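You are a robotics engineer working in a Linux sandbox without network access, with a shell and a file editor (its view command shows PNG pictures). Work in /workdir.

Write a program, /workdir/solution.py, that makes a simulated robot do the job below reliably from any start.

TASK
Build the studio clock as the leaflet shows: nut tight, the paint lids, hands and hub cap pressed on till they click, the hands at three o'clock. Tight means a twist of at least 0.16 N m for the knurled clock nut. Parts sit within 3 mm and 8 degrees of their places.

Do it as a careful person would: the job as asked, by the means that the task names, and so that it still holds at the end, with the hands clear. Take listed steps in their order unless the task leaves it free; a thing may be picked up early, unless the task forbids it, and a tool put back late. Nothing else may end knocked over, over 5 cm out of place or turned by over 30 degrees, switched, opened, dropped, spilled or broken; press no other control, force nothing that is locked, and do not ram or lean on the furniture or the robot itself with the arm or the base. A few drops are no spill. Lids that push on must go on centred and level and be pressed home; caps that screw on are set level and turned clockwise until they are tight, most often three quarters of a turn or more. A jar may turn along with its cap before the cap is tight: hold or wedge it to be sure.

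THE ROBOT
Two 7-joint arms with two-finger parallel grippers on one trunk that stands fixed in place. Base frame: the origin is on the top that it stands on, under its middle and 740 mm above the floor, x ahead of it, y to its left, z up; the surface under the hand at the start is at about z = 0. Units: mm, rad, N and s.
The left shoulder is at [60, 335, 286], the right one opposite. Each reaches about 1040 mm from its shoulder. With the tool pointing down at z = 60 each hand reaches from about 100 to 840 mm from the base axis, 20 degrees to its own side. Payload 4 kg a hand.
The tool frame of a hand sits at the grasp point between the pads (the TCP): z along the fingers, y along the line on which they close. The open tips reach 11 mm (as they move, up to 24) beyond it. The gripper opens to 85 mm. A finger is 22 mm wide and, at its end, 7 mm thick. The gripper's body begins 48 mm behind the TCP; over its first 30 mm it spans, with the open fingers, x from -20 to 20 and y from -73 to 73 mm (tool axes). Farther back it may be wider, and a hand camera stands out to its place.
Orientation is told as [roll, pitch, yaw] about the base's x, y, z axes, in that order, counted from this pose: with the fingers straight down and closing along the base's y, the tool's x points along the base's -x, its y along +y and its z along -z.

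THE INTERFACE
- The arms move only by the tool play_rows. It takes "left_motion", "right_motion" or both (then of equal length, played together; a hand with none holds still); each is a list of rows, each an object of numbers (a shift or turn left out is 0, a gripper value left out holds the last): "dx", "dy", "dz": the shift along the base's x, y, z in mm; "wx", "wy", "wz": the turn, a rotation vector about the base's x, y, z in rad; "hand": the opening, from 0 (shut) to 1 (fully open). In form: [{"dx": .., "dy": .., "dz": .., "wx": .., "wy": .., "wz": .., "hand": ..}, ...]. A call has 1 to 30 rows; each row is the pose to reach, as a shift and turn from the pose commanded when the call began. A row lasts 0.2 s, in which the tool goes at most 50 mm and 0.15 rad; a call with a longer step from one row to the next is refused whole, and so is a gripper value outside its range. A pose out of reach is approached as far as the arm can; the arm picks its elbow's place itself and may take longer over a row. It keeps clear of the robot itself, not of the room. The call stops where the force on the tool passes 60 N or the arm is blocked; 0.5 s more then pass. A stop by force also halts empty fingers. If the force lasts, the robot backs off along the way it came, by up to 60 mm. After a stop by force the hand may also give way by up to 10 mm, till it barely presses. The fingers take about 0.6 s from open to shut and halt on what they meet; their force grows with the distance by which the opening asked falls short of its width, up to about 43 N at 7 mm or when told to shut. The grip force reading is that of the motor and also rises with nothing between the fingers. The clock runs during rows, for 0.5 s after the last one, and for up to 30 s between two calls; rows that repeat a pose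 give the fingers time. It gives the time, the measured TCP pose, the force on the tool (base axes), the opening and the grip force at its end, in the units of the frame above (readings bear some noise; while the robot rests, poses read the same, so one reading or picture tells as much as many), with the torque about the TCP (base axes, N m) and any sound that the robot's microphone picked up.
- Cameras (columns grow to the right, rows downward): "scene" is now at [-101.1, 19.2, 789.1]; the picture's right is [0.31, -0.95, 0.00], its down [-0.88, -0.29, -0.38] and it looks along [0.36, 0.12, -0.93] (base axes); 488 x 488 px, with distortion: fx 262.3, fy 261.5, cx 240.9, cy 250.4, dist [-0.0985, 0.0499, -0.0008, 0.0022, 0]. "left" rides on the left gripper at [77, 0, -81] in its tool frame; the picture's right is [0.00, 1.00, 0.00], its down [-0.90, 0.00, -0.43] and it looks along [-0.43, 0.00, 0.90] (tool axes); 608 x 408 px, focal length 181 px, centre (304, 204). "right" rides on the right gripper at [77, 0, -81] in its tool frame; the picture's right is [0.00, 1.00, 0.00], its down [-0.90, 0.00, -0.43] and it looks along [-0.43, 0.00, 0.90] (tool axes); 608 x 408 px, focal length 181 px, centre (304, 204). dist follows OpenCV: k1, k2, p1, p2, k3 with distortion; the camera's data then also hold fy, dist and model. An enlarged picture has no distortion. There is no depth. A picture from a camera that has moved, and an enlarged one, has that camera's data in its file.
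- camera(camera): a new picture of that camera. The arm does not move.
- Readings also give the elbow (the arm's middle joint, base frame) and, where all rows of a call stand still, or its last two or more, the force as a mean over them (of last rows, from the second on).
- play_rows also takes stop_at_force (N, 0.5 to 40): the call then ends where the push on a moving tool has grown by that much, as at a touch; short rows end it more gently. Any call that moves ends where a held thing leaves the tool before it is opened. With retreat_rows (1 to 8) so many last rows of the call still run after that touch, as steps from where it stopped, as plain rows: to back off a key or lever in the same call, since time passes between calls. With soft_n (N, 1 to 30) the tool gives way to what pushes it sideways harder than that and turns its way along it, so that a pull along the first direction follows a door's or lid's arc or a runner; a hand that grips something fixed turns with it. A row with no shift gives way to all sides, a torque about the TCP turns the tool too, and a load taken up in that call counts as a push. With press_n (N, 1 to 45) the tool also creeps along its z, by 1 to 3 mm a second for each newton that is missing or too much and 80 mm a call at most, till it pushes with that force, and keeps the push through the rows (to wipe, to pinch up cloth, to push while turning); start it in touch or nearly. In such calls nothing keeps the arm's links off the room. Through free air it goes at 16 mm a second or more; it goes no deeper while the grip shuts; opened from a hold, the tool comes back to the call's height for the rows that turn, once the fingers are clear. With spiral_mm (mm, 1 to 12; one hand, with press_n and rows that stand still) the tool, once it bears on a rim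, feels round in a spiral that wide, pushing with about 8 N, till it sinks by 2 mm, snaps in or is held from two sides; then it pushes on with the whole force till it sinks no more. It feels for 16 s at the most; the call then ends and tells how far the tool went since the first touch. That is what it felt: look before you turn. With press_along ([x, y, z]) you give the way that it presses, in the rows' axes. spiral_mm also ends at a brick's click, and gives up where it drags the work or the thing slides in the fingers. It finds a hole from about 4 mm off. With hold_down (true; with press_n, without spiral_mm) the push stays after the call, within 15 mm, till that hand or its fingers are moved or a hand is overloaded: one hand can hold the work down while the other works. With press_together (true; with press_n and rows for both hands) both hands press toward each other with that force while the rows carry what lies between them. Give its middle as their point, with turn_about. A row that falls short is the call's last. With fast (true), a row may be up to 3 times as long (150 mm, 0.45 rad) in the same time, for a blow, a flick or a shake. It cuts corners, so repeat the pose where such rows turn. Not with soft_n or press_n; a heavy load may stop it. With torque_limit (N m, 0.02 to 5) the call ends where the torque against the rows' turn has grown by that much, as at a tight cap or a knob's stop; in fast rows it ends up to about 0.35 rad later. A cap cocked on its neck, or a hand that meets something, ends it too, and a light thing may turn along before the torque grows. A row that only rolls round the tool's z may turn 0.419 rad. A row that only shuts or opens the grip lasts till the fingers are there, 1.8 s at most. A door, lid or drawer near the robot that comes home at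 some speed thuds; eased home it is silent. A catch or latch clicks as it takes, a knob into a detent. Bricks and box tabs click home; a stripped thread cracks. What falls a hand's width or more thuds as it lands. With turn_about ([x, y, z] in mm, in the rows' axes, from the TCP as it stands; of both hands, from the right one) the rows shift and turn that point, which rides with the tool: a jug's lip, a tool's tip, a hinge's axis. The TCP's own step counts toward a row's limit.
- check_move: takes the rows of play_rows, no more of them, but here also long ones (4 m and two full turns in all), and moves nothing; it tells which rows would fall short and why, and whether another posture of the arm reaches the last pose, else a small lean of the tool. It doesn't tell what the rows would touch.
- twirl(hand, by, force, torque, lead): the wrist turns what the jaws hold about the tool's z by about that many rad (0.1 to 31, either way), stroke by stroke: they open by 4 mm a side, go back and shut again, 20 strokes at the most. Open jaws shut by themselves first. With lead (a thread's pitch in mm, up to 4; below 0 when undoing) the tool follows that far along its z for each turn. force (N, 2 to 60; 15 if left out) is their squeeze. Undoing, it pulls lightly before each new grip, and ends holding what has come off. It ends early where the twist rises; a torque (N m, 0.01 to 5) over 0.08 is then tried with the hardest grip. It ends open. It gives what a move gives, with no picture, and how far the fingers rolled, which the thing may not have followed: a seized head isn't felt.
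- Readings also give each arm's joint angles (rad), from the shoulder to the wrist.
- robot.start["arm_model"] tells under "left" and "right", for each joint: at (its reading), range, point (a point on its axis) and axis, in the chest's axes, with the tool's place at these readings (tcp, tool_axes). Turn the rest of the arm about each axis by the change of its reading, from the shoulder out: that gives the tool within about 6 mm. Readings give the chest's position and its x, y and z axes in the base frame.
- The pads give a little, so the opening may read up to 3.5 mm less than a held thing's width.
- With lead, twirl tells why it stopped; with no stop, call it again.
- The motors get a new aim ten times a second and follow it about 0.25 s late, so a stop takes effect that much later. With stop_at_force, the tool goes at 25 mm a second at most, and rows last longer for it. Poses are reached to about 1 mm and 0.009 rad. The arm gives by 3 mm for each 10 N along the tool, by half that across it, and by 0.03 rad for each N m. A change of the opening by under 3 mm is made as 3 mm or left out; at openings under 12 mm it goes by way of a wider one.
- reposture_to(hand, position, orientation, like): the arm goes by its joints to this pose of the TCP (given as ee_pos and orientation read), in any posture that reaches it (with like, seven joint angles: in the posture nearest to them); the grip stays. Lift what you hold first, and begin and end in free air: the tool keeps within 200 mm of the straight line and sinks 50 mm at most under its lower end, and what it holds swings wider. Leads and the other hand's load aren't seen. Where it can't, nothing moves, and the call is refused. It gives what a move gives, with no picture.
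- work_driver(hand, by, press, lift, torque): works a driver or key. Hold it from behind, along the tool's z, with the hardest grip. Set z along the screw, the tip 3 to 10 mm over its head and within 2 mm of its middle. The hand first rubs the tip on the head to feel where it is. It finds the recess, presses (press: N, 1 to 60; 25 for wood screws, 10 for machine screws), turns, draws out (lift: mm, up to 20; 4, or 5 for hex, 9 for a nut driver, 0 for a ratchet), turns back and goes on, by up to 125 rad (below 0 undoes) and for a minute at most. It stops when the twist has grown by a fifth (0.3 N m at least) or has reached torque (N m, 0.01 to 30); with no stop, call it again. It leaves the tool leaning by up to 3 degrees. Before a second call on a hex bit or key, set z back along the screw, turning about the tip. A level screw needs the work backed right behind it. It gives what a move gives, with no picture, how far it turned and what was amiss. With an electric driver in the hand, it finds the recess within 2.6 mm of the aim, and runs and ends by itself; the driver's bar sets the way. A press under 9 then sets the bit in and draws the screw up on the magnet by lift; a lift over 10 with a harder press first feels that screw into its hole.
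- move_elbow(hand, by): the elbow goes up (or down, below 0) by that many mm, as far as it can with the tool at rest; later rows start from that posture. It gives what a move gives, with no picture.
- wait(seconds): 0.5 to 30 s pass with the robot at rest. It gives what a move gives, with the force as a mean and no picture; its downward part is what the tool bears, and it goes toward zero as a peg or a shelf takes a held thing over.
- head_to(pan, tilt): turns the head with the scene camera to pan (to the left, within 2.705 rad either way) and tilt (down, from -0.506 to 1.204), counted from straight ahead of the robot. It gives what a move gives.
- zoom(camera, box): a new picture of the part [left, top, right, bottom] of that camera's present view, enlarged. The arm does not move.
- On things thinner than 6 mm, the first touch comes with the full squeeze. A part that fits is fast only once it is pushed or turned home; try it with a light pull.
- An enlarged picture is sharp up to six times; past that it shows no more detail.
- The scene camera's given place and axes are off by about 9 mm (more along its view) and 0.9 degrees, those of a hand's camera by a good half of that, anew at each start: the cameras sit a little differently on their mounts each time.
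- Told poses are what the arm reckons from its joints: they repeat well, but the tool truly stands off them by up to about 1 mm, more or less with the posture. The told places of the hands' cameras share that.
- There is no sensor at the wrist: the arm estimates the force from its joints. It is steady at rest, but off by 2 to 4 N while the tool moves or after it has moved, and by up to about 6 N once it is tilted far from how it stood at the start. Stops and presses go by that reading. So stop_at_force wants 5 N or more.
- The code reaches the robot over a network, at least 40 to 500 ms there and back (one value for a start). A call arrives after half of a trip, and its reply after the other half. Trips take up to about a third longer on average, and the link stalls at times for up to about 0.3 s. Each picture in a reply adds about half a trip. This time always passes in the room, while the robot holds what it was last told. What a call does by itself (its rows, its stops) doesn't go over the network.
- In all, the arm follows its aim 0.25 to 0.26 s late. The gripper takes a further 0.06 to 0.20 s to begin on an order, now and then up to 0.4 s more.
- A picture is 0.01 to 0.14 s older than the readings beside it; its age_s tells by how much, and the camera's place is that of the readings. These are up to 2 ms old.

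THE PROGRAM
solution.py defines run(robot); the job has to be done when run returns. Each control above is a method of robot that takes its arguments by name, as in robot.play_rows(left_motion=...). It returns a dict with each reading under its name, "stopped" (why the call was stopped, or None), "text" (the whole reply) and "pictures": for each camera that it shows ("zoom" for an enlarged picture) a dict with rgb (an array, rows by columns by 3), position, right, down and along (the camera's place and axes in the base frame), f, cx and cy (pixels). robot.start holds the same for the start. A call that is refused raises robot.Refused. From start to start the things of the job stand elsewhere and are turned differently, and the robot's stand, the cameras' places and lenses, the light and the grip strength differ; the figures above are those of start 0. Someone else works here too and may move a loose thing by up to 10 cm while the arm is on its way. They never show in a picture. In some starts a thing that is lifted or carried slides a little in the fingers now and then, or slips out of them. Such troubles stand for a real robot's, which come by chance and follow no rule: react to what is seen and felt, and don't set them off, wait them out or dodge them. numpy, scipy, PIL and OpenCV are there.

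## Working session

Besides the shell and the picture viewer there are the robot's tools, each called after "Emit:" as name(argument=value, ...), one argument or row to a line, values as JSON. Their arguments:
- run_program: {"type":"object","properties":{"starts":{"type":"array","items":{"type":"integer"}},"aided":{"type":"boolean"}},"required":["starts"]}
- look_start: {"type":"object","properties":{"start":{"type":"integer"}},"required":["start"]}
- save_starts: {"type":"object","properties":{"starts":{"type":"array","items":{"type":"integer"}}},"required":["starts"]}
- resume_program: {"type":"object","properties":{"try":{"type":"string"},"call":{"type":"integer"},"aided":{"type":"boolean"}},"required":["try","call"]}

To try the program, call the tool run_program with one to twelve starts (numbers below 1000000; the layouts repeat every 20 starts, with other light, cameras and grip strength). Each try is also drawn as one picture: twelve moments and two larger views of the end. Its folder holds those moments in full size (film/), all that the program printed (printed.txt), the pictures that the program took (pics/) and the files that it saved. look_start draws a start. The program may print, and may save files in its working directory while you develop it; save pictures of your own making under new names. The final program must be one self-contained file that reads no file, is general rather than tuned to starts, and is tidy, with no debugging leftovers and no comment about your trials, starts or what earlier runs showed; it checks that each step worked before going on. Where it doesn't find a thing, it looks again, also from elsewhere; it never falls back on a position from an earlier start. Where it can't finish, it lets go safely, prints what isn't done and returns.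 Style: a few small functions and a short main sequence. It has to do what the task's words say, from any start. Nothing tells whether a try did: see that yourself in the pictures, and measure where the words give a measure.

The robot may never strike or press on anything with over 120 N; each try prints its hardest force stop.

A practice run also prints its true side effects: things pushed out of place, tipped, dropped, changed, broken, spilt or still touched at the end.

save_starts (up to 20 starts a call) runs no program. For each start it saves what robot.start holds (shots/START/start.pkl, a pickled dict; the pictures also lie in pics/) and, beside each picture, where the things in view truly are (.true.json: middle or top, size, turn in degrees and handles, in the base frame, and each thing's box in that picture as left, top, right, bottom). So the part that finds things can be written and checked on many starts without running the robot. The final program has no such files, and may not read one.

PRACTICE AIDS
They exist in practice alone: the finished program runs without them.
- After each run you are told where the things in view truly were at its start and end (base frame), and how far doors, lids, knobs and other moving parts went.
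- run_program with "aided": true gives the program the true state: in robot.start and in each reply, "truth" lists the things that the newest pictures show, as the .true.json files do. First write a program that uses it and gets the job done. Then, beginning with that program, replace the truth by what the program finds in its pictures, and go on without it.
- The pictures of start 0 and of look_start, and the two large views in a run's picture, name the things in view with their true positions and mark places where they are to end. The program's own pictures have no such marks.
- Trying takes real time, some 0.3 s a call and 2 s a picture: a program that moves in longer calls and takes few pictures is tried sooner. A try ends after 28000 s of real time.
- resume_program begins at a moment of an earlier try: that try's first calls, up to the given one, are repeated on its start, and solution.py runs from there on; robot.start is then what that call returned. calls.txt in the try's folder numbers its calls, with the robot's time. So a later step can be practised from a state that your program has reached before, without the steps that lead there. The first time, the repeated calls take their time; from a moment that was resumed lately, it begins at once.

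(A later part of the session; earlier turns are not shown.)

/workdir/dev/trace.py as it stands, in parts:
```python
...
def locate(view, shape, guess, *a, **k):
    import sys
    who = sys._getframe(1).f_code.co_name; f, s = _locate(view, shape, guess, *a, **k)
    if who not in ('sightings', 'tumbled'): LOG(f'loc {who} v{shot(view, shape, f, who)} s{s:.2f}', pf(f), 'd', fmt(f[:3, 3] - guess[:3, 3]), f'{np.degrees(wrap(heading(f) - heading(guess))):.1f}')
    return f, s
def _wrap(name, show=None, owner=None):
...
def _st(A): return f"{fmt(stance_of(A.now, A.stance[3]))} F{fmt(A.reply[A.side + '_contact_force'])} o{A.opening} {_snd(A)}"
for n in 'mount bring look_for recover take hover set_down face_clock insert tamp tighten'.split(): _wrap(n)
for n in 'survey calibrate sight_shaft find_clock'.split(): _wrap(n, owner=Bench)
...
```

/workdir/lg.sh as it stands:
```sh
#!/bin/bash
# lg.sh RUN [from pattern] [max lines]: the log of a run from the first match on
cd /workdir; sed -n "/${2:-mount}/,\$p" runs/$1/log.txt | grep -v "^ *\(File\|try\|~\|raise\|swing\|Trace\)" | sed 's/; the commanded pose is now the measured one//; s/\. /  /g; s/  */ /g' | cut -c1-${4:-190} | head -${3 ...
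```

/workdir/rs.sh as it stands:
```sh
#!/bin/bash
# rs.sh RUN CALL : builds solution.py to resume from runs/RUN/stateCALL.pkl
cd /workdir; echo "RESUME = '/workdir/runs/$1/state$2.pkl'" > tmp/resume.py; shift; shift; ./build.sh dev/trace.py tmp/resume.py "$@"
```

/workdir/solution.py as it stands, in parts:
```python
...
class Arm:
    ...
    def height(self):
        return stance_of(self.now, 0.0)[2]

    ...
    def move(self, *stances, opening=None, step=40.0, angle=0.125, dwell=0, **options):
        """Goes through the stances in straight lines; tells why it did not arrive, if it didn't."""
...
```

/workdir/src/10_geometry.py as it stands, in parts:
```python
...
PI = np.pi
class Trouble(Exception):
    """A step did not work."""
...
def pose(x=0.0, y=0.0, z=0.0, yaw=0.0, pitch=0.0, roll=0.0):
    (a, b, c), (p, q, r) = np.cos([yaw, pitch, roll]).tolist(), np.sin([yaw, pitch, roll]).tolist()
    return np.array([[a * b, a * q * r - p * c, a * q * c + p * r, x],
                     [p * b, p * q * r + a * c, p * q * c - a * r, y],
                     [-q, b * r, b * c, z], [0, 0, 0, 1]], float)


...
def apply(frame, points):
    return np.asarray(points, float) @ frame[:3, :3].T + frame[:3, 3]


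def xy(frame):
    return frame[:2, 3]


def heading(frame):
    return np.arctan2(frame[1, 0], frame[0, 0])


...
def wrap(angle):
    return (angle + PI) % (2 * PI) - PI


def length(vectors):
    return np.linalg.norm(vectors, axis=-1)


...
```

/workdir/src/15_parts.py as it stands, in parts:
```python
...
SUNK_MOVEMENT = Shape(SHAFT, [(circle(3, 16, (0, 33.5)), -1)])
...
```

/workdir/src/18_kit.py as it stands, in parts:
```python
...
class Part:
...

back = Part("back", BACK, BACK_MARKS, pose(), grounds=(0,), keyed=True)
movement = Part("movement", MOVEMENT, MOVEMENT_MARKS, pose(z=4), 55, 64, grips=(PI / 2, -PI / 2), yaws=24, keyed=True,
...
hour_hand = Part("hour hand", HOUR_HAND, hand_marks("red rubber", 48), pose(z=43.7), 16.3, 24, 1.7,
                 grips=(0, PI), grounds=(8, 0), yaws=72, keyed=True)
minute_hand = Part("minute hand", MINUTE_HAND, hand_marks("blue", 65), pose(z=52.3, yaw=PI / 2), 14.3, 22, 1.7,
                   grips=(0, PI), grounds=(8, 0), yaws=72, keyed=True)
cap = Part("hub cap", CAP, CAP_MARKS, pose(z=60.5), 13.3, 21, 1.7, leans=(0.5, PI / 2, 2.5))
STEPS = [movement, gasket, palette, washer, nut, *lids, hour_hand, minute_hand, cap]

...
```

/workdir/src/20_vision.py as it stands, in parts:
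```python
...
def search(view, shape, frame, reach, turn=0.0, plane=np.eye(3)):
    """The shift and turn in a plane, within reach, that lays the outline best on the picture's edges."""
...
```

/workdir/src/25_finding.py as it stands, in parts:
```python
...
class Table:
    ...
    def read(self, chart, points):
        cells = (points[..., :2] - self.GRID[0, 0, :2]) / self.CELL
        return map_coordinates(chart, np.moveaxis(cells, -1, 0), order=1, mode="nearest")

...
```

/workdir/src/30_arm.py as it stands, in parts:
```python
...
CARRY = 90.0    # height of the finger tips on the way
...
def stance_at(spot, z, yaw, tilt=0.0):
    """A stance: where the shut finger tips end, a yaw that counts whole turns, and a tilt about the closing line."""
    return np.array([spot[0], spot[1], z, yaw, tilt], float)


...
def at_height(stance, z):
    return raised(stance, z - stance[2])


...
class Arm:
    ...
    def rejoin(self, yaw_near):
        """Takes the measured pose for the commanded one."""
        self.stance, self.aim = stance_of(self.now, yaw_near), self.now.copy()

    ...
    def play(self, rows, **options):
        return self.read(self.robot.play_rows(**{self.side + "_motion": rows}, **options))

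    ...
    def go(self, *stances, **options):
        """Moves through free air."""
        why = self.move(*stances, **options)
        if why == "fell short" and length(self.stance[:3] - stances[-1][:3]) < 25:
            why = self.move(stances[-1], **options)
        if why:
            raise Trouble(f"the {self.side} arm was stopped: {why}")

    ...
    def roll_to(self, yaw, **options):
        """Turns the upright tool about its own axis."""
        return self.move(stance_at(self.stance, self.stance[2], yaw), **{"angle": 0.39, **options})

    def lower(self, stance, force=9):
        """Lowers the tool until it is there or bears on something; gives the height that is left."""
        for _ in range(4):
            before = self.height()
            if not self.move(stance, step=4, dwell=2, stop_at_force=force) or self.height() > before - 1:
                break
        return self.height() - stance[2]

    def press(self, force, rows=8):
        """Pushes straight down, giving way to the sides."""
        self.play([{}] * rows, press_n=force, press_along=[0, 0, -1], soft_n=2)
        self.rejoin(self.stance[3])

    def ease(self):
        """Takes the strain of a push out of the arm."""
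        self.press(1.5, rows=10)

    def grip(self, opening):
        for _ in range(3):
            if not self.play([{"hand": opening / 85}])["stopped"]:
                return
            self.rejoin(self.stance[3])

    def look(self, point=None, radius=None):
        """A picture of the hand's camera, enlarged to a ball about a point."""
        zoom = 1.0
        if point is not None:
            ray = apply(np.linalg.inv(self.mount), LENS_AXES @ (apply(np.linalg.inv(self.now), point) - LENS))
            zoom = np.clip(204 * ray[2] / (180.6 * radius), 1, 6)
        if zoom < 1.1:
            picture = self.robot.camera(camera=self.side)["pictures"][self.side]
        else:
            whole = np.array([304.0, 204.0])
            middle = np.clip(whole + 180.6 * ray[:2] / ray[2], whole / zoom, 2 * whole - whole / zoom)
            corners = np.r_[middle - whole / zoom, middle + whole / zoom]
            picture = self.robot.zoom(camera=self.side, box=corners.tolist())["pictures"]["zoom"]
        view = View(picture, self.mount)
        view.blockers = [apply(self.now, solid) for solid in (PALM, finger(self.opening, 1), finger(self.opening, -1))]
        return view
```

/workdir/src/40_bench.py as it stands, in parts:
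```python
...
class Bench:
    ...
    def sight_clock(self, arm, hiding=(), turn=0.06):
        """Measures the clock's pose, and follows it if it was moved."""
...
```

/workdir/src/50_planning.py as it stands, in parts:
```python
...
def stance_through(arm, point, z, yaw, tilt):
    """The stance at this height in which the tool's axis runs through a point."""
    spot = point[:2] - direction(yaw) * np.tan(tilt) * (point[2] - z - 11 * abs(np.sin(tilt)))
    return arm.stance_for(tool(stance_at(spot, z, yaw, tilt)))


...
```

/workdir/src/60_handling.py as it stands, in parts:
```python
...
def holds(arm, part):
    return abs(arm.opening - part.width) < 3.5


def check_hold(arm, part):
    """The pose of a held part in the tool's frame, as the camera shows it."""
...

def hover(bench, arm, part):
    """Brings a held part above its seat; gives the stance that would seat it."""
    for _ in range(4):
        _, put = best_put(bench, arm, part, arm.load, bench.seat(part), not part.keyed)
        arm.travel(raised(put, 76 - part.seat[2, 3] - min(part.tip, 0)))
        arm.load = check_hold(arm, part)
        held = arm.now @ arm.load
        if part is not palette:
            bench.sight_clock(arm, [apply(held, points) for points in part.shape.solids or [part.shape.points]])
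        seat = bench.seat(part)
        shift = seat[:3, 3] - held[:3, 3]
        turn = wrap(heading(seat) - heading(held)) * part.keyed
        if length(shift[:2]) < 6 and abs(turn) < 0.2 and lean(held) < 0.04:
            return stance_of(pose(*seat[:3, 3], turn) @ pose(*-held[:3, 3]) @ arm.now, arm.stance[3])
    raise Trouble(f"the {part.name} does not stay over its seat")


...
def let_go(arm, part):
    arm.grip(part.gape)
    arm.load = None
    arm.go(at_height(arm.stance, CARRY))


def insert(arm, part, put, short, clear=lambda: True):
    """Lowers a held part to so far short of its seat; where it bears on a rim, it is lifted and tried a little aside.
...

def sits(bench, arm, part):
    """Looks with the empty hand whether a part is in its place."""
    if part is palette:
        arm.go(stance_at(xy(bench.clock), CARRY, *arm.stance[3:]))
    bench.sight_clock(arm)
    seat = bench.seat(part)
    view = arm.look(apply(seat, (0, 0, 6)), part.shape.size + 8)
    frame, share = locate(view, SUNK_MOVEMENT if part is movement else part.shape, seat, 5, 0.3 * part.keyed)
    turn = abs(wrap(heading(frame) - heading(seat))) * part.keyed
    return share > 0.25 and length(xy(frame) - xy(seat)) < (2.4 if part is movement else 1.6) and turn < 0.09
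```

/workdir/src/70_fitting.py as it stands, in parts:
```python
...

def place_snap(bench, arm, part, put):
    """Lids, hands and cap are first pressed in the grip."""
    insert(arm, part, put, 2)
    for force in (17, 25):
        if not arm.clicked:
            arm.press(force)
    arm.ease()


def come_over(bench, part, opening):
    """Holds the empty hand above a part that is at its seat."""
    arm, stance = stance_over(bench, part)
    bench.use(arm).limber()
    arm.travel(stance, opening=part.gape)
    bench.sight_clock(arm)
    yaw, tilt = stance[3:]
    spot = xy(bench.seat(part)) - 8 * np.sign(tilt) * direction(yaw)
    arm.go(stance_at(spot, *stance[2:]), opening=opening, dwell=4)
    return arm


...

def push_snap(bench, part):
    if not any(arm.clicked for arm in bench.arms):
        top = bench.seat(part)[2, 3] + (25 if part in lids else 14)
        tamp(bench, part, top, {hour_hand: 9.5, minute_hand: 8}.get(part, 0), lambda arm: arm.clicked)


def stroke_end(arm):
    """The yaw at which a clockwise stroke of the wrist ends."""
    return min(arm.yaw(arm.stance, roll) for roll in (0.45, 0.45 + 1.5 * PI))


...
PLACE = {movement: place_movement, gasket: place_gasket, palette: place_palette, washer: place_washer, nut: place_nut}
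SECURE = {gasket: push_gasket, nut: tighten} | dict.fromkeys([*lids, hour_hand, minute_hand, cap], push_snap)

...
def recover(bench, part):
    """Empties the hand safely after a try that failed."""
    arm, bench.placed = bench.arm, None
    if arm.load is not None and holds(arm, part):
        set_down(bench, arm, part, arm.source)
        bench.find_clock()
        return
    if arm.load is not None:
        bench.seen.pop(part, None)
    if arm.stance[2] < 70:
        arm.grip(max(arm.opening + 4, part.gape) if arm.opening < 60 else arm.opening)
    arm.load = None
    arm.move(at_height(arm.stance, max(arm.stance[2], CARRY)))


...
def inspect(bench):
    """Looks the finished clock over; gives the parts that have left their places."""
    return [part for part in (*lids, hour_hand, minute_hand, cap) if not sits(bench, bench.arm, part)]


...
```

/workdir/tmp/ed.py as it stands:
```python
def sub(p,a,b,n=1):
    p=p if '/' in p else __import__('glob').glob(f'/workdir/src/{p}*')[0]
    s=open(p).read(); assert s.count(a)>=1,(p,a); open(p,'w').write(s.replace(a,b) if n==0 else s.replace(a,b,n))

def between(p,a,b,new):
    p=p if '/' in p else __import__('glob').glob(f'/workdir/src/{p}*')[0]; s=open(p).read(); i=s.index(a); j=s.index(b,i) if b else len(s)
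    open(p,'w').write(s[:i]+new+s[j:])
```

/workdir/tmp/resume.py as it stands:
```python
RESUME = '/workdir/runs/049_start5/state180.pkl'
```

View /workdir/tmp/m.png

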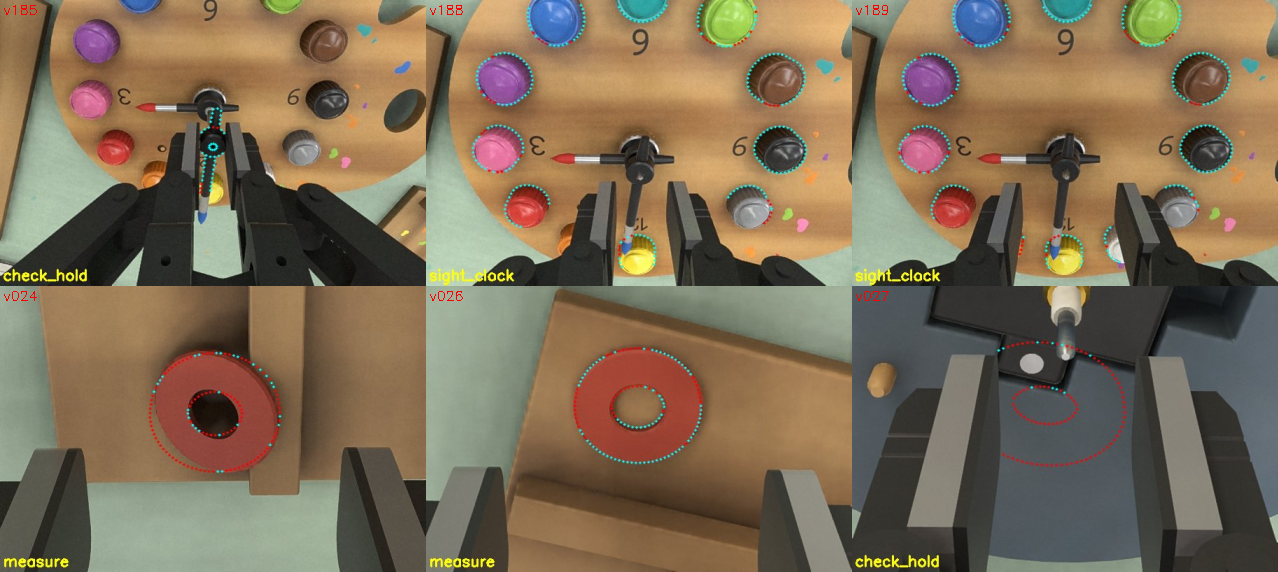

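```bash
cd /workdir && python - <<'EOF'
import glob, re
for f in sorted(glob.glob('runs/0[45]*/log.txt')):
    L = open(f).read().split('\n'); part = None; out = {}; left = []
    for l in L:
        m = re.match(r'\s*mount (.*) #', l)
        if m: part = m.group(1)
        if 'held thing left' in l and 'TROUBLE' not in l: left.append(part + (' GRIP' if 'grip' in l else ' z' + l.split('[')[1].split()[2][:4]))
        if part and 'hand' in part:
            if re.match(r'\s*loc (check_hold|sits)', l): out.setdefault(part[0], []).append(l.split()[1][0] + l.split()[-1])
            if re.match(r'\s*(grip 0|press 1.5)', l): out.setdefault(part[0], []).append(re.search(r' o([\d.]+)', l).group(1))
    if out or left: print(f[5:-8], {k: ' '.join(v[:6]) for k, v in out.items()}, left)
EOF
```

```text
042_start0 {'h': '16.3 c-0.1'} []
043_start0 {'m': '14.3 c0.3'} []
044_start1 {} ['movement z89.9']
044_start2 {} ['gasket z20.0']
046_start22 {'h': '16.4 c1.1 s-0.4', 'm': '14.4 c0.9 s-0.6'} []
046_start4 {'h': '16.3 c-0.4 s-0.0', 'm': '14.4 c0.6 s0.6'} []
047_start41 {} ['black lid z90.0']
047_start43 {'h': '16.5 c-0.5 16.5 s-0.1', 'm': '14.3 c0.8 14.3 s0.4'} []
047_start46 {'h': '16.4 c-0.1 16.4 s-0.3', 'm': '14.4 c-0.1 14.4 s-0.1'} ['gasket z71.2']
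047_start48 {'h': '16.3 c0.2 16.3 s0.4', 'm': '14.4 c-0.4 14.4 s-0.2'} []
047_start49 {'h': '16.3 c-0.6 16.3 s0.1', 'm': '14.5 c0.7 14.5 s-0.0'} []
047_start50 {'h': '16.4 c0.8 16.4 s0.2', 'm': '14.4 c-0.3 14.4 3.2'} []
047_start51 {'h': '16.4 c-1.2 16.4 s0.2', 'm': '14.4 c-0.8 14.4 s0.0'} []
047_start57 {} ['movement z90.6', 'purple lid z89.5']
047_start59 {} ['pink lid z89.4']Traceback (most recent call last):
  File "<stdin>", line 7, in <module>
TypeError: unsupported operand type(s) for +: 'NoneType' and 'str'
```

```bash
cd /workdir && cat > tmp/st.py <<'EOF'
import glob, re, sys
for f in sorted(sum([glob.glob(f'/workdir/runs/{a}*/log.txt') for a in sys.argv[1:]], [])):
    L = open(f).read().split('\n'); part = ''; out = {}; left = []
    for l in L:
        m = re.match(r'\s*mount (.*) #', l)
        if m: part = m.group(1)
        if 'held thing left' in l and 'TROUBLE' not in l: left.append(part + (' GRIP' if 'grip' in l else ' z' + l.split('[')[1].split()[2][:4]))
        if 'hand' in part:
            if re.match(r'\s*loc (check_hold|sits)', l): out.setdefault(part[0], []).append(l.split()[1][0] + l.split()[-1])
            if re.match(r'\s*(grip 0|press 1.5)', l): out.setdefault(part[0], []).append(re.search(r' o([\d.]+)', l).group(1))
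    if out or left: print(f[14:-8], {k: ' '.join(v[:6]) for k, v in out.items()}, left)
EOF
python tmp/st.py 048 049 05; for r in 044_start2 047_start46; do ./lg.sh $r "mount gasket" 22 150 | grep -v "loc seek\|choose\|crossing\|refind"; done; ./lg.sh 053_start18 "mount hub" 200 130 | grep "loc sits" | tail -16;  ./lg.sh 053_start2 "mount hub" 200 130 | grep "loc sits" | tail -16 | grep "s0.[0-4]\|v2[0-9][0-9].*s0.[0-4]"
```

```text
 mount gasket #79 t187
 fetch_and_fit gasket #79 t187
 take gasket #83 t192
 loc measure v18 s0.60 [239.82 39.66 15.98 -0.11 0 ] d [ 0.43 0.09 -2.08] 0.0
 lower 0.3 [239.15 39.25 11.08 -3.15 0 ] F[-1.3 1.7 0.3] o41.2 
 grip 22 -> [239.15 39.35 11.38 -3.15 0 ] F[-1.3 1.7 0.6] o22.0 
 hover right gasket #88 t201
 loc check_hold v19 s0.39 [289.08 257.64 79.73 95.18 0.11] d [-0.7 0.15 -0 ] 0.0
 loc sight_clock v20 s1.00 [289.75 256.4 -0.01 140.44 0.04] d [ 0.3 -0.08 -0.08] 0.1
 insert right gasket #92 t207
 lower -0.1 [290.3 257.15 41.08 -1.48 0 ] F[-1.3 -1 1.5] o26.8 
 press 18 None [290.21 257.24 20.05 -1.49 0.01] F[-0.1 -0.4 2.4] o22.0 stopped in row 11 (right hand): the held thing left the tool
 grip 36 -> [290.11 257.14 19.75 -1.49 0.01] F[ 0 -0.9 0.2] o36.4 
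 tamp right #96 t218
 move stopped in row 13 (right hand): the force on the tool changed by as much as was asked; the commanded pose now lies on the row's line, as far alo
 move stopped in row 5 (right hand): the force on the tool changed by as much as was asked; the commanded pose now lies on the row's line, as far alon
 move stopped in row 4 (right hand): the force on the tool changed by as much as was asked; the commanded pose now lies on the row's line, as far alon
 lower 8.9 [290.55 257.5 41.9 -1.48 0 ] F[ 0 -1.1 1.3] o13.6 stopped in row 4 (right hand): the force on the tool changed by as much as was asked; the
 mount gasket #78 t180
 bring gasket #78 t180
 take gasket #82 t185
 loc measure v19 s0.69 [171.28 6.77 15.48 -3.58 0 ] d [ 0.36 0.79 -1.26] 0.0
 lower -0.2 [171.18 6.96 11.35 -0.06 0.01] F[ 0.6 -0.4 -0.5] o41.2 
 grip 22 -> [171.33 6.95 11.77 -0.06 0 ] F[ 1.1 -0.6 -1 ] o21.2 
 hover right gasket #87 t194
 move stopped in row [170.47 6.91 71.25 -0.06 0.01] F[-0.4 -0.3 -0.1] o21.2 stopped in row 2 (right hand): the held thing left the tool q[ 0.56 0.69 -
 !! TROUBLE the right arm was stopped: stopped in row 2 (right hand): the held thing left the tool
 recover gasket #88 t195
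 set_down right gasket #88 t195
 lower 6.4 [171.38 7.26 18.15 -0.06 0.01] F[ 1.1 -0.6 0.2] o21.2 stopped in row 3 (right hand): touch
 grip 36 -> [171.35 7.26 18.13 -0.06 0.01] F[ 0.9 -0.1 -0.8] o36.4 
 find_clock #93 t202
 loc sits v206 s0.88 [187.4 148.28 60.62 10.13 0 ] d [0.36 0.5 0 ] 0.0
 loc sits v208 s0.57 [265.84 161.69 24.24 10.13 0 ] d [ 0.26 -0.28 0 ] 0.0
 loc sits v210 s0.76 [248.3 199.17 24.29 10.13 0 ] d [ 0.33 -0.29 0 ] 0.0
 loc sits v212 s0.56 [214.31 222.92 24.27 10.12 0 ] d [ 0.31 -0.23 0 ] 0.0
 loc sits v214 s0.71 [173.07 226.45 24.3 10.12 0 ] d [ 0.34 -0.21 0 ] 0.0
 loc sits v216 s0.00 [159.6 72.65 24.28 10.13 0 ] d [0 0 0.] 0.0
 loc sits v218 s0.47 [200.89 69.12 24.25 10.14 0 ] d [ 0 -0.01 0 ] 0.0
 loc sits v220 s0.00 [238.34 86.72 24.3 10.12 0 ] d [0 0 0.] 0.0
 loc sits v222 s0.45 [262.24 120.52 24.3 10.13 0 ] d [ 0.2 -0.19 0 ] 0.0
 loc sits v224 s0.62 [135.57 208.94 24.28 10.13 0 ] d [ 0.33 -0.12 0 ] 0.0
 loc sits v226 s0.64 [111.88 175.01 24.28 10.12 0 ] d [ 0.32 -0.1 0 ] 0.0
 loc sits v228 s0.56 [108.29 133.77 24.27 10.13 0 ] d [ 0.23 -0.05 0 ] 0.0
 loc sits v230 s0.37 [125.96 97.26 24.28 10.12 0 ] d [0.34 0.93 0 ] 0.0
 loc sits v232 s0.69 [187.26 148.1 43.77 10.01 0 ] d [0.21 0.37 0 ] -0.1
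 loc sits v234 s0.59 [187.26 148.07 52.39 99.99 0 ] d [0.2 0.33 0 ] -0.1
 loc sits v236 s0.88 [187.38 148.26 60.58 10.13 0 ] d [0.32 0.53 0 ] 0.0
 loc sits v226 s0.49 [352.46 303.32 24.29 38.7 0 ] d [-0.13 -0.16 0 ] 0.0
 loc sits v232 s0.37 [239.91 314.77 24.25 38.71 0 ] d [-0.19 -1.11 0 ] 0.0
 loc sits v242 s0.45 [215.48 282.56 24.2 38.7 0 ] d [-0.05 0.02 0 ] 0.0
 loc sits v252 s0.48 [290.17 253.4 52.33 128.51 0 ] d [-0.12 -0.16 0 ] -0.2Traceback (most recent call last):
  File "/workdir/tmp/st.py", line 7, in <module>
    if 'held thing left' in l and 'TROUBLE' not in l: left.append(part + (' GRIP' if 'grip' in l else ' z' + l.split('[')[1].split()[2][:4]))
                                                                                                             ~~~~~~~~~~~~^^^
IndexError: list index out of range
```

```bash
cd /workdir && python - <<'EOF'
import sys; sys.path.insert(0,'/workdir/tmp')
from ed import *
between('30','    def grip(self','    def look(','''    def grip(self, opening):
        for _ in range(6):
            if not self.play([{"hand": opening / 85}])["stopped"]:
                return
            self.rejoin(self.stance[3])
        raise Trouble(f"the {self.side} fingers do not get to their opening")

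''')
between('60','def sits','ZZZZ','') if False else None
s = open('/workdir/src/60_handling.py').read()
s = s[:s.index('def sits')] + '''def offset(bench, arm, part):
    """How far a part is shifted and turned from its place, as the empty hand's camera shows it."""
    if part is palette:
        arm.go(stance_at(xy(bench.clock), CARRY, *arm.stance[3:]))
    bench.sight_clock(arm)
    seat = bench.seat(part)
    view = arm.look(apply(seat, (0, 0, 6)), part.shape.size + 8)
    frame, share = locate(view, SUNK_MOVEMENT if part is movement else part.shape, seat, 5, 0.3 * part.keyed)
    return length(xy(frame) - xy(seat)) if share > 0.25 else np.inf, wrap(heading(frame) - heading(seat)) * part.keyed


def sits(bench, arm, part):
    shift, turn = offset(bench, arm, part)
    return shift < (2.4 if part is movement else 1.6) and abs(turn) < (0.125 if part in hands else 0.09)

'''
open('/workdir/src/60_handling.py','w').write(s)
sub('18','cap = Part(','hands = [hour_hand, minute_hand]\ncap = Part(')
sub('18','*lids, hour_hand, minute_hand, cap]','*lids, *hands, cap]')
sub('60','''def hover(''','''def still_holds(arm, part):
    """The soft gasket does not show in the fingers' opening, so it is looked for."""
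    with suppress(Trouble):
        return holds(arm, part) and (part is not gasket or check_hold(arm, part) is not None)
    return False


def hover(''')
sub('70','if arm.load is not None and holds(arm, part):','if arm.load is not None and still_holds(arm, part):')
sub('70','''def stroke_end''','''def set_hand(bench, part):
    """Presses a hand home and, if it has turned on the way, sets it right by its hub."""
    push_snap(bench, part)
    for _ in range(3):
        shift, turn = offset(bench, bench.arm, part)
        if abs(turn) < 0.04 or shift > 1.6:
            return
        arm = come_over(bench, part, part.gape)
        pick = stance_through(arm, apply(bench.seat(part), part.middle), part.seat[2, 3] + 2.5, *arm.stance[3:])
        arm.go(at_height(pick, arm.stance[2]))
        if arm.lower(pick) < 1.5:
            arm.grip(0)
            arm.roll_to(arm.stance[3] - turn, dwell=3)
        let_go(arm, part)


def stroke_end''')
sub('70','''SECURE = {gasket: push_gasket, nut: tighten} | dict.fromkeys([*lids, hour_hand, minute_hand, cap], push_snap)''','''SECURE = {gasket: push_gasket, nut: tighten} | dict.fromkeys([*lids, cap], push_snap) | dict.fromkeys(hands, set_hand)''')
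sub('70','for part in (*lids, hour_hand, minute_hand, cap) if not sits','for part in (*hands, cap) if not sits')
EOF
sed -i "s/^for n in 'mount bring look_for recover take hover set_down face_clock insert tamp tighten'/_wrap('offset', lambda a, r: fmt(r) if a[2] in hands else '')\nfor n in 'mount bring look_for recover take hover set_down face_clock insert tamp tighten'/" dev/trace.py
cat > dev/t3.py <<'EOF'


def attempt(B, part, _a=attempt):
    if part is minute_hand:
        B.arm.rejoin(B.arm.stance[3]); B.clock = pose(216.83, 110.05, 0, np.radians(-64.41)); B.arm.clicked = True; B.placed = part
    _a(B, part)
_wrap('roll_to', lambda a, r: f'{r} twist {a[0].twist} ' + _st(a[0]), Arm)
EOF
sed -n 690,696p runs/053_start12/calls.txt | tr '\n' '|'; ./rs.sh 053_start12 663 dev/t3.py && python -c "import solution"
```

```text
690 1213.9 s play_rows|691 1215.0 s play_rows|692 1215.8 s play_rows|693 1217.1 s play_rows|694 1217.2 s zoom|695 1217.7 s zoom|696 1218.8 s play_rows|
```

Emit:
resume_program(
  try="053_start12",
  call=695,
  aided=true,
)

```text
start 12: the program ran to its end; ended at 1324 s after 80 calls; force stops 0; side effects: none; picture: runs/054_start12/film.png
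truly, at the start (base frame, mm): clock back middle [202.0, 125.0, 15.0], turned 81.0 degrees; clock movement middle [438.0, 49.0, 31.0], turned 22.0 degrees; rubber gasket middle [240.0, -60.0, 17.0], turned -90.0 degrees; wooden palette middle [286.0, 411.0, 34.0], turned 8.0 degrees; brass washer middle [290.0, -60.0, 17.0], turned -90.0 degrees; knurled clock nut middle [348.0, -67.0, 13.0], turned -75.0 degrees; yellow paint lid middle [187.0, -37.0, 11.0], turned -120.0 degrees; orange paint lid middle [207.0, -299.0, 11.0], turned -74.0 degrees; red paint lid middle [299.0, -324.0, 11.0], turned 47.0 degrees; pink paint lid middle [372.0, -155.0, 11.0], turned -98.0 degrees; purple paint lid middle [225.0, -197.0, 11.0], turned -166.0 degrees; blue paint lid middle [322.0, -242.0, 11.0], turned -110.0 degrees; teal paint lid middle [306.0, -149.0, 11.0], turned -82.0 degrees; green paint lid middle [535.0, -120.0, 11.0], turned -20.0 degrees; brown paint lid middle [69.0, -143.0, 11.0], turned -75.0 degrees; black paint lid middle [457.0, -185.0, 11.0], turned -100.0 degrees
truly, at the end (base frame, mm): clock back middle [217.0, 110.0, 15.0], turned -64.0 degrees; clock movement middle [222.0, 112.0, 35.0], turned -64.0 degrees; rubber gasket middle [218.0, 109.0, 21.0], turned 40.0 degrees; wooden palette middle [202.0, 142.0, 26.0], turned -64.0 degrees; brass washer middle [217.0, 110.0, 31.0], turned 10.0 degrees; knurled clock nut middle [217.0, 110.0, 36.0], turned -160.0 degrees; yellow paint lid middle [289.0, 144.0, 36.0], turned -96.0 degrees; orange paint lid middle [297.0, 103.0, 36.0], turned -109.0 degrees; red paint lid middle [283.0, 64.0, 36.0], turned 57.0 degrees; pink paint lid middle [252.0, 37.0, 36.0], turned -89.0 degrees; purple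 paint lid middle [211.0, 30.0, 36.0], turned -156.0 degrees; blue paint lid middle [172.0, 44.0, 36.0], turned -115.0 degrees; teal paint lid middle [145.0, 75.0, 36.0], turned -92.0 degrees; green paint lid middle [137.0, 116.0, 36.0], turned -9.0 degrees; brown paint lid middle [151.0, 155.0, 36.0], turned 131.0 degrees; black paint lid middle [183.0, 182.0, 36.0], turned -149.0 degrees
built 20 cpu 7
```

```bash
cd /workdir && ./lg.sh 054_start12 "mount minute" 46 150 | grep -v "loc seek\|loc sight_clock\|stance_over"
```

```text
 mount minute hand #663 t1218
 loc offset v2 s0.36 [219.8 112.56 52.22 8.18 0 ] d [2.39 2.52 0 ] -17.4
 offset [ 3.47 -0.3 ]
 loc offset v4 s0.36 [219.9 112.66 52.19 8.57 0 ] d [2.45 2.61 0 ] -17.0
 offset [ 3.58 -0.3 ]
 sits False
 recover minute hand #667 t1218
 move fell short [216.81 110.44 82.17 0.44 0.01] F[ 0.2 -1 -0.2] o40.0 q[ 0.66 0.84 -0.95 1.69 0.77 1.04 1.71]
 loc offset v6 s0.76 [216.73 109.7 52.25 19.72 0 ] d [-0.55 -0.24 0 ] -5.9
 offset [ 0.6 -0.1]
 lower -0.2 [216.87 108.9 54.65 0.45 0.01] F[0.5 0.7 0.9] o22.1 
 grip 0 -> [216.69 109.31 54.76 0.45 0 ] F[0.6 0.7 0.9] o14.3 
 roll_to None twist 0.09 [217.31 109.41 54.66 0.55 0 ] F[0.1 0.8 1 ] o14.0 
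 grip 22 -> [217.31 109.41 54.66 0.55 0 ] F[-0.1 0.7 1 ] o22.1 
 loc offset v9 s0.69 [216.4 109.32 52.3 20.09 0 ] d [-1.09 -0.53 0 ] -5.9
 offset [ 1.21 -0.1 ]
 lower 0.1 [217.1 109.91 54.88 0.46 -0 ] F[-0.6 0.8 1.5] o22.1 
 grip 0 -> [217.19 109.84 54.88 0.46 -0 ] F[-0.4 0.5 1.6] o14.3 
 roll_to None twist 0.13 [217.49 110.14 54.88 0.55 -0 ] F[-0.4 0.8 2 ] o14.0 
 grip 22 -> [217.49 110.14 54.78 0.56 -0 ] F[-0.5 0.4 1.2] o22.1 
 loc offset v12 s0.72 [216.65 109.92 52.14 20.87 0 ] d [-0.69 -0.48 0 ] -5.8
 offset [ 0.84 -0.1 ]
 lower -0.3 [217.78 110.06 54.48 0.47 -0 ] F[-0.3 -1.5 -0.1] o22.1 
 grip 0 -> [217.68 110.36 54.58 0.47 -0 ] F[-0.3 -0.2 0.2] o14.3 
 roll_to None twist -0.01 [218 110.58 54.57 0.57 -0 ] F[0.8 0.5 0.8] o14.0 
 grip 22 -> [218 110.58 54.47 0.57 -0 ] F[-0.1 -0.9 0.7] o22.1 
 loc offset v15 s0.71 [217.09 109.6 52.19 20.85 0 ] d [-0.68 -0.52 0 ] -5.8
 offset [ 0.86 -0.1 ]
 sits True
 mount hub cap #703 t1259
 bring hub cap #703 t1259
 take hub cap #703 t1259
 choose 6.8 right [469.12 -41.45 1.7 0 0 ] [217.78 110.12 62.09 -1.63 0 ] final True
 refind True 0.88 [459.12 -39.96 3.31 0 0 ]
```

```bash
cd /workdir && python - <<'EOF'
import sys; sys.path.insert(0,'/workdir/tmp')
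from ed import *
between('70','def set_hand','def stroke_end','''def set_hand(bench, part):
    """Sets a hand right by its hub while it still turns on the shaft, and then presses it home."""
    for _ in range(3):
        shift, turn = offset(bench, bench.arm, part)
        if clicked(bench) or abs(turn) < 0.04 or shift > 2:
            break
        arm = come_over(bench, part, part.gape)
        pick = stance_through(arm, apply(bench.seat(part), part.middle), part.seat[2, 3] + 2.5, *arm.stance[3:])
        pick[3] += turn
        arm.go(at_height(pick, arm.stance[2]))
        if arm.lower(pick) < 1.5:
            arm.grip(0)
            arm.go(pick - (0, 0, 0, turn, 0), dwell=3)
        let_go(arm, part)
    push_snap(bench, part)


''')
sub('70','''def push_snap(bench, part):
    if not any(arm.clicked for arm in bench.arms):''','''def clicked(bench):
    return any(arm.clicked for arm in bench.arms)


def push_snap(bench, part):
    if not clicked(bench):''')
sub('18','back = Part(','''HUB_FLATS = (PI / 16, -PI / 16, PI * 15 / 16, PI * 17 / 16)  # a hub that is gripped on its corners may roll off them

back = Part(''')
s = open('/workdir/src/18_kit.py').read().replace('grips=(0, PI), grounds=(8, 0), yaws=72', 'grips=HUB_FLATS, grounds=(8, 0), yaws=72'); open('/workdir/src/18_kit.py','w').write(s)
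EOF
ls runs/053_start12/state6* ; grep "mount hour" runs/053_start12/log.txt; C=$(grep "mount hour" runs/053_start12/log.txt | sed 's/.*#\([0-9]*\).*/\1/'); ./rs.sh 053_start12 $C && python -c "import solution"; echo $C
```

```text
runs/053_start12/state616.pkl
runs/053_start12/state642.pkl
runs/053_start12/state663.pkl
 mount hour hand #642 t1134
642
```

Emit:
resume_program(
  try="053_start12",
  call=642,
  aided=true,
)

```text
start 12: the program ran to its end; ended at 1551 s after 236 calls; force stops 0; side effects: none; picture: runs/055_start12/film.png
truly, at the start (base frame, mm): clock back middle [202.0, 125.0, 15.0], turned 81.0 degrees; clock movement middle [438.0, 49.0, 31.0], turned 22.0 degrees; rubber gasket middle [240.0, -60.0, 17.0], turned -90.0 degrees; wooden palette middle [286.0, 411.0, 34.0], turned 8.0 degrees; brass washer middle [290.0, -60.0, 17.0], turned -90.0 degrees; knurled clock nut middle [348.0, -67.0, 13.0], turned -75.0 degrees; yellow paint lid middle [187.0, -37.0, 11.0], turned -120.0 degrees; orange paint lid middle [207.0, -299.0, 11.0], turned -74.0 degrees; red paint lid middle [299.0, -324.0, 11.0], turned 47.0 degrees; pink paint lid middle [372.0, -155.0, 11.0], turned -98.0 degrees; purple paint lid middle [225.0, -197.0, 11.0], turned -166.0 degrees; blue paint lid middle [322.0, -242.0, 11.0], turned -110.0 degrees; teal paint lid middle [306.0, -149.0, 11.0], turned -82.0 degrees; green paint lid middle [535.0, -120.0, 11.0], turned -20.0 degrees; brown paint lid middle [69.0, -143.0, 11.0], turned -75.0 degrees; black paint lid middle [457.0, -185.0, 11.0], turned -100.0 degrees
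truly, at the end (base frame, mm): clock back middle [217.0, 110.0, 15.0], turned -64.0 degrees; clock movement middle [222.0, 111.0, 35.0], turned -64.0 degrees; wooden palette middle [202.0, 142.0, 26.0], turned -64.0 degrees; knurled clock nut middle [217.0, 109.0, 36.0], turned -160.0 degrees; yellow paint lid middle [289.0, 144.0, 36.0], turned -96.0 degrees; orange paint lid middle [297.0, 103.0, 36.0], turned -109.0 degrees; red paint lid middle [283.0, 64.0, 36.0], turned 57.0 degrees; pink paint lid middle [252.0, 37.0, 36.0], turned -89.0 degrees; purple paint lid middle [211.0, 29.0, 36.0], turned -156.0 degrees; blue paint lid middle [172.0, 43.0, 36.0], turned -115.0 degrees; teal paint lid middle [145.0, 75.0, 36.0], turned -92.0 degrees; green paint lid middle [137.0, 115.0, 36.0], turned -9.0 degrees; brown paint lid middle [151.0, 154.0, 36.0], turned 132.0 degrees; black paint lid middle [182.0, 181.0, 36.0], turned -149.0 degrees; grey paint lid middle [223.0, 189.0, 36.0], turned -144.0 degrees; white paint lid middle [262.0, 175.0, 36.0], turned -117.0 degrees
#727 minute hand is not where it was
#764 minute hand is not where it was
#801 minute hand is not where it was
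#838 minute hand is not where it was
#875 minute hand is not where it was
Stopped: the minute hand is not where it was. Not fitted: minute hand, hub cap
built 18 cpu 16
```

```bash
cd /workdir && ./lg.sh $(ls runs | tail -1) "mount hour" 75 130 | grep -v "loc seek\|loc sight_clock\|stance_over\|choose\|refind\|crossing\|bring\|held\|loc offset"
```

```text
 mount hour hand #642 t1135
 take hour hand #642 t1135
 loc measure v1 s0.85 [385.32 -44.73 7.06 -89.92 0 ] d [ 0.26 -0.22 -0.09] 0.1
 lower 0.3 [385.7 -44.03 9.58 -1.38 -0 ] F[ 0.5 -0.5 1.7] o29.1 
 grip 0 -> [385.8 -44.03 9.78 -1.38 -0 ] F[ 0.6 -0.5 2.1] o16.0 
 hover right hour hand #651 t1147
 loc check_hold v2 s0.79 [217.04 110.49 76.44 -65.38 0.42] d [-0.03 0.32 0 ] -1.1
 insert right hour hand #654 t1151
 lower 0.2 [217.47 110.26 48.1 -0.91 -0.01] F[ 0.6 -0.4 0.9] o16.0 
 press 17 None [217.08 110.71 45.89 -0.91 -0.01] F[ 0.6 -2.3 16 ] o16.0 
 press 25 None [216.93 110.74 43.23 -0.91 -0.01] F[-1 -2.5 23.1] o16.0 heard: snap
 press 1.5 None [216.85 110.29 43.42 -0.91 -0.01] F[0.3 1 1.3] o16.0 
 grip 24 -> [216.85 109.79 43.02 -0.91 -0.01] F[ 0.7 -1.7 1.2] o23.5 
 offset [ 0.67 -0.04]
 offset [ 0.78 -0.03]
 sits True
 mount minute hand #665 t1165
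 take minute hand #665 t1165
 loc measure v9 s0.90 [432.04 -36.95 6.35 -89.91 0 ] d [ 0.17 -0.5 -1.26] 0.0
 lower 0.3 [431.35 -36.21 9.26 -1.38 -0 ] F[-0.8 0.3 2.4] o26.9 
 grip 0 -> [431.45 -36.21 9.36 -1.38 -0 ] F[-0.8 0.3 2.7] o14.0 
 hover right minute hand #674 t1180
 loc check_hold v10 s0.84 [217.71 110.32 76.29 25.79 0.29] d [-0.05 0.43 0 ] 0.8
 insert right minute hand #678 t1187
 lower -0.1 [216.7 109.69 56 0.62 -0.01] F[0.4 0.5 1.5] o14.0 
 press 17 None [216.48 109.56 54.43 0.62 -0.02] F[ 0.4 0 16.8] o14.0 
 press 25 None [216.7 109.73 51.51 0.62 -0.02] F[ 0.2 -1.1 24.3] o13.7 heard: snap
 press 1.5 None [216.61 109.21 51.67 0.62 -0.01] F[0.2 0.9 3.2] o13.7 
 grip 22 -> [216.71 109.21 50.57 0.62 -0.01] F[0.3 0.5 0.9] o22.7 
 offset [ 0.7 -0.18]
 offset [ 0.59 -0.19]
 sits False
 recover minute hand #689 t1201
 look_for minute hand #690 t1204
 find_clock #690 t1204
 seek_clock True [217.02 109.11 -0.54 -64.61 0 ]
 offset [ 1.02 -0.18]
 sits False
 survey #701 t1231
 survey minute 0.75[202 112.] hub 0.50[469 -41.] wall 720.0
 take minute hand #721 t1258
 !! TROUBLE the minute hand is not where it was
 recover minute hand #727 t1270
 look_for minute hand #728 t1272
 find_clock #728 t1272
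```

```bash
cd /workdir && python - <<'EOF'
import sys, re; sys.path.insert(0,'/workdir/tmp')
from ed import *
s = open('/workdir/src/18_kit.py').read().replace('grips=HUB_FLATS', 'grips=(0, PI)'); s = re.sub(r'HUB_FLATS = .*\n\n', '', s); open('/workdir/src/18_kit.py','w').write(s)
between('70','def place_snap','def come_over','''def place_snap(bench, arm, part, put):
    """Lids and cap are first pressed in the grip; a hand only lightly, for its hub turns when the pads slide on it."""
    insert(arm, part, put, 2)
    for force in [7] if part in hands else [17, 25]:
        if not arm.clicked:
            arm.press(force)
    arm.ease()


''')
EOF
cat > dev/t3.py <<'EOF'


def insert(arm, part, put, *a, _i=insert, **k):
    if part in hands: put = put + (0, 0, 0, 0.12 if part is hour_hand else -0.15, 0)
    return _i(arm, part, put, *a, **k)
EOF
./rs.sh 053_start12 642 dev/t3.py && python -c "import solution"
```

```text
(no output)
```

Emit:
resume_program(
  try="053_start12",
  call=642,
  aided=true,
)

```text
start 12: the program ran to its end; ended at 1323 s after 127 calls; force stops 0; side effects: none; picture: runs/056_start12/film.png
truly, at the start (base frame, mm): clock back middle [202.0, 125.0, 15.0], turned 81.0 degrees; clock movement middle [438.0, 49.0, 31.0], turned 22.0 degrees; rubber gasket middle [240.0, -60.0, 17.0], turned -90.0 degrees; wooden palette middle [286.0, 411.0, 34.0], turned 8.0 degrees; brass washer middle [290.0, -60.0, 17.0], turned -90.0 degrees; knurled clock nut middle [348.0, -67.0, 13.0], turned -75.0 degrees; yellow paint lid middle [187.0, -37.0, 11.0], turned -120.0 degrees; orange paint lid middle [207.0, -299.0, 11.0], turned -74.0 degrees; red paint lid middle [299.0, -324.0, 11.0], turned 47.0 degrees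; pink paint lid middle [372.0, -155.0, 11.0], turned -98.0 degrees; purple paint lid middle [225.0, -197.0, 11.0], turned -166.0 degrees; blue paint lid middle [322.0, -242.0, 11.0], turned -110.0 degrees; teal paint lid middle [306.0, -149.0, 11.0], turned -82.0 degrees; green paint lid middle [535.0, -120.0, 11.0], turned -20.0 degrees; brown paint lid middle [69.0, -143.0, 11.0], turned -75.0 degrees; black paint lid middle [457.0, -185.0, 11.0], turned -100.0 degrees
truly, at the end (base frame, mm): wooden palette middle [202.0, 142.0, 26.0], turned -65.0 degrees; brass washer middle [217.0, 110.0, 31.0], turned 10.0 degrees; knurled clock nut middle [217.0, 110.0, 36.0], turned -160.0 degrees; yellow paint lid middle [289.0, 144.0, 36.0], turned -96.0 degrees; orange paint lid middle [297.0, 103.0, 36.0], turned -109.0 degrees; red paint lid middle [283.0, 64.0, 36.0], turned 57.0 degrees; pink paint lid middle [252.0, 37.0, 36.0], turned -89.0 degrees; purple paint lid middle [211.0, 30.0, 36.0], turned -156.0 degrees; blue paint lid middle [172.0, 44.0, 36.0], turned -115.0 degrees; teal paint lid middle [145.0, 75.0, 36.0], turned -92.0 degrees; green paint lid middle [137.0, 116.0, 36.0], turned -9.0 degrees; brown paint lid middle [151.0, 155.0, 36.0], turned 131.0 degrees; black paint lid middle [183.0, 182.0, 36.0], turned -149.0 degrees; grey paint lid middle [224.0, 189.0, 36.0], turned -144.0 degrees; white paint lid middle [263.0, 176.0, 36.0], turned -117.0 degrees; short clock hand middle [223.0, 98.0, 48.0], turned -64.0 degrees
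built 20 cpu 8
```

```bash
cd /workdir && ./lg.sh $(ls runs | tail -1) "mount hour" 110 110 | grep -v "loc seek\|loc sight_clock\|stance_over\|choose\|refind\|crossing\|bring\|held\|loc offset\|take\|hover\|measure\|insert"
```

```text
 mount hour hand #642 t1135
 lower 0.4 [385.32 -44.05 9.78 -1.58 -0 ] F[ 1.1 -0.6 1.6] o29.1 
 grip 0 -> [385.45 -44.25 8.68 -1.58 -0 ] F[ 1.3 -0.9 1.6] o16.5 
 loc check_hold v2 s0.84 [217.38 110.39 75.39 -64.45 0.21] d [-0.04 0.57 0 ] -0.1
 lower -0.1 [217.41 110.25 46.79 -1.01 -0.01] F[ 0.4 -0.5 1.2] o16.5 
 press 7 None [217.42 110.48 45.1 -1 -0.01] F[ 0.3 -1 7.2] o16.5 
 press 1.5 None [217.49 110.04 45.29 -1 -0.01] F[ 0.8 -0.5 1.3] o16.5 
 grip 24 -> [217.49 110.04 45.19 -1 -0.01] F[ 0.9 -0.6 1.1] o24.4 
 offset [0.58 0.12]
 lower -0.4 [217.35 109.89 45.79 -1.01 0 ] F[0.4 0.5 2.6] o24.4 
 grip 0 -> [217.32 110.04 45.87 -1.01 0 ] F[0.4 0.5 2.8] o16.5 
 grip 24 -> [217.32 109.97 45.86 -1.12 0 ] F[ 0.1 -0.7 1.9] o24.4 
 offset [0.36 0 ]
 tamp hour hand #673 t1176
 lower 0.3 [217.72 110.67 58.06 -1.12 0 ] F[-0.8 0.7 0.3] o8.7 
 press 22 None [217.75 111.65 52.35 -1.12 0.01] F[-0.9 -1.2 21.7] o8.7 
 press 30 None [217.98 111.71 51.01 -1.12 -0.01] F[-0.2 -2 31.3] o9.2 heard: snap
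 press 1.5 None [216.81 107.66 51.95 -1.12 -0.02] F[0.1 0.2 0.7] o8.7 
 grip 22 -> [216.78 107.62 51.94 -1.12 -0.02] F[ 0.1 0.1 -0.1] o21.6 
 grip 40 -> [217.23 109.94 82.29 -1.12 0 ] F[0.4 0.2 1.7] o39.5 
 offset [0.63 0.01]
 sits True
 mount minute hand #685 t1195
 lower -0.4 [432.1 -36.23 8.67 -1.57 0 ] F[-0.5 1 0.5] o27.2 
 grip 0 -> [432.2 -36.23 8.87 -1.57 0 ] F[-0.5 1 0.8] o14.3 
 loc check_hold v14 s0.88 [217.62 110.62 76.35 26.25 0.16] d [-0.09 0.52 0 ] 0.3
 lower -0.3 [217.26 109.68 55.62 0.3 0.01] F[-2.7 0.6 1.3] o14.3 
 press 7 None [217.41 110.17 54.26 0.3 0 ] F[-3.1 -0.2 7.2] o14.3 
 press 1.5 None [217.51 110 54.35 0.3 0.01] F[-2.1 0.1 1.5] o14.3 
 grip 22 -> [217.51 110 54.25 0.3 0.01] F[-2 0.2 1.3] o22.4 
 offset [ 0.43 -0.15]
 lower -0.0 [217.72 109.81 54.78 0.31 -0 ] F[-0.4 0.8 1.8] o22.4 
 grip 0 -> [217.82 109.91 54.88 0.31 -0 ] F[-0.3 1.2 2.1] o14.3 
 grip 22 -> [217.64 109.96 55.05 0.45 0.01] F[-0.2 1.6 1.3] o22.4 
 offset [ 0.84 -0 ]
 tamp minute hand #717 t1241
 lower -0.2 [217.24 109.76 66.35 0.45 0.01] F[0.4 0.6 2.5] o8.7 
 press 22 None [217.89 110.57 60.77 0.45 -0.01] F[ 0 -0.9 21.6] o3.1 
 press 30 None [217.91 110.26 59.91 0.45 -0.02] F[ 0.2 -1.7 30.8] o3.1 heard: snap
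 press 1.5 None [217.7 109.67 60.35 0.45 -0.01] F[0.2 0.2 1.9] o3.1 
 grip 20 -> [217.7 109.57 60.25 0.45 -0.01] F[ 0.3 -0.3 1.5] o19.9 
 grip 40 -> [217.5 109.33 82.37 0.45 0 ] F[0.2 0 1.7] o40.0 
 offset [0.8 0.02]
 sits True
 mount hub cap #729 t1259
 lower -0.0 [466.33 -39.45 8.37 -0.01 0 ] F[-0.7 0.2 1.9] o26.3 
 grip 0 -> [466.43 -39.45 8.47 -0.01 0 ] F[-0.7 0.2 2.1] o13.2 
 loc check_hold v26 s0.87 [217.53 110.08 76.1 -94.31 0.16] d [0.04 0.29 0 ] 0.0
 lower 0.4 [217.91 110.02 64.75 -1.65 0.01] F[-1.2 -1.1 2.3] o13.2 
 press 17 None [217.79 110.28 61.57 -1.65 0.01] F[-1 -2.2 16.7] o13.2 
 press 25 None [217.61 110.75 59.6 -1.66 0.02] F[-1.5 -0.6 22.7] o13.2 
 press 1.5 None [217.47 109.42 60.1 -1.66 0.01] F[-0.6 2.4 1.7] o13.2 
 grip 21 -> [217.37 108.62 59.6 -1.66 0.01] F[-0.9 -0.6 1.4] o21.3 
 tamp hub cap #749 t1295
 lower -0.1 [217.61 109.62 74.47 -1.65 -0 ] F[-0.3 -0.5 2.3] o0.0 
```

```bash
cd /workdir && cat > dev/t4.py <<'EOF'


def run(robot):
    A = Arm(robot, 'right'); A.rejoin(-1.3 if A.now[0, 3] < 245 else -2.3); home = A.stance.copy(); D = 25.2 if home[0] < 245 else 21.2
    for force, tilt in ((8, 0), (20, 0), (35, 0), (15, 0.3)):
        A.go(at_height(home, 20), opening=D + 5, dwell=4); A.go(stance_at(home, 12, home[3], tilt)); A.lower(stance_at(home, 6, home[3], tilt))
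        A.play([{}] * 6, press_n=force, press_along=[0, 0, -1]); z = A.height()
        A.play([{'hand': (D - 6) / 85}] * 5, press_n=force, press_along=[0, 0, -1]); A.rejoin(home[3])
        print(force, tilt, f'{z:.1f} {A.height():.1f}', A.opening, A.reply['right_finger_force'], end=' | ')
        A.ease(); A.move(at_height(A.stance, 25), step=5); print(A.opening, A.reply['right_finger_force']); A.look(A.now[:3, 3] - (0, 0, 30), 40)
        A.lower(stance_at(home, 8, home[3], tilt)); A.grip(D + 5)
EOF
cat src/*.py dev/t4.py > solution.py; sed -n 133,137p runs/053_start15/calls.txt | tr '\n' '|'; sed -n 206,210p runs/053_start17/calls.txt | tr '\n' '|'
```

```text
133 291.7 s zoom|134 292.7 s play_rows|135 295.5 s play_rows|136 301.1 s play_rows|137 304.5 s play_rows|206 392.8 s zoom|207 393.7 s play_rows|208 396.5 s play_rows|209 397.6 s play_rows|210 398.8 s play_rows|
```

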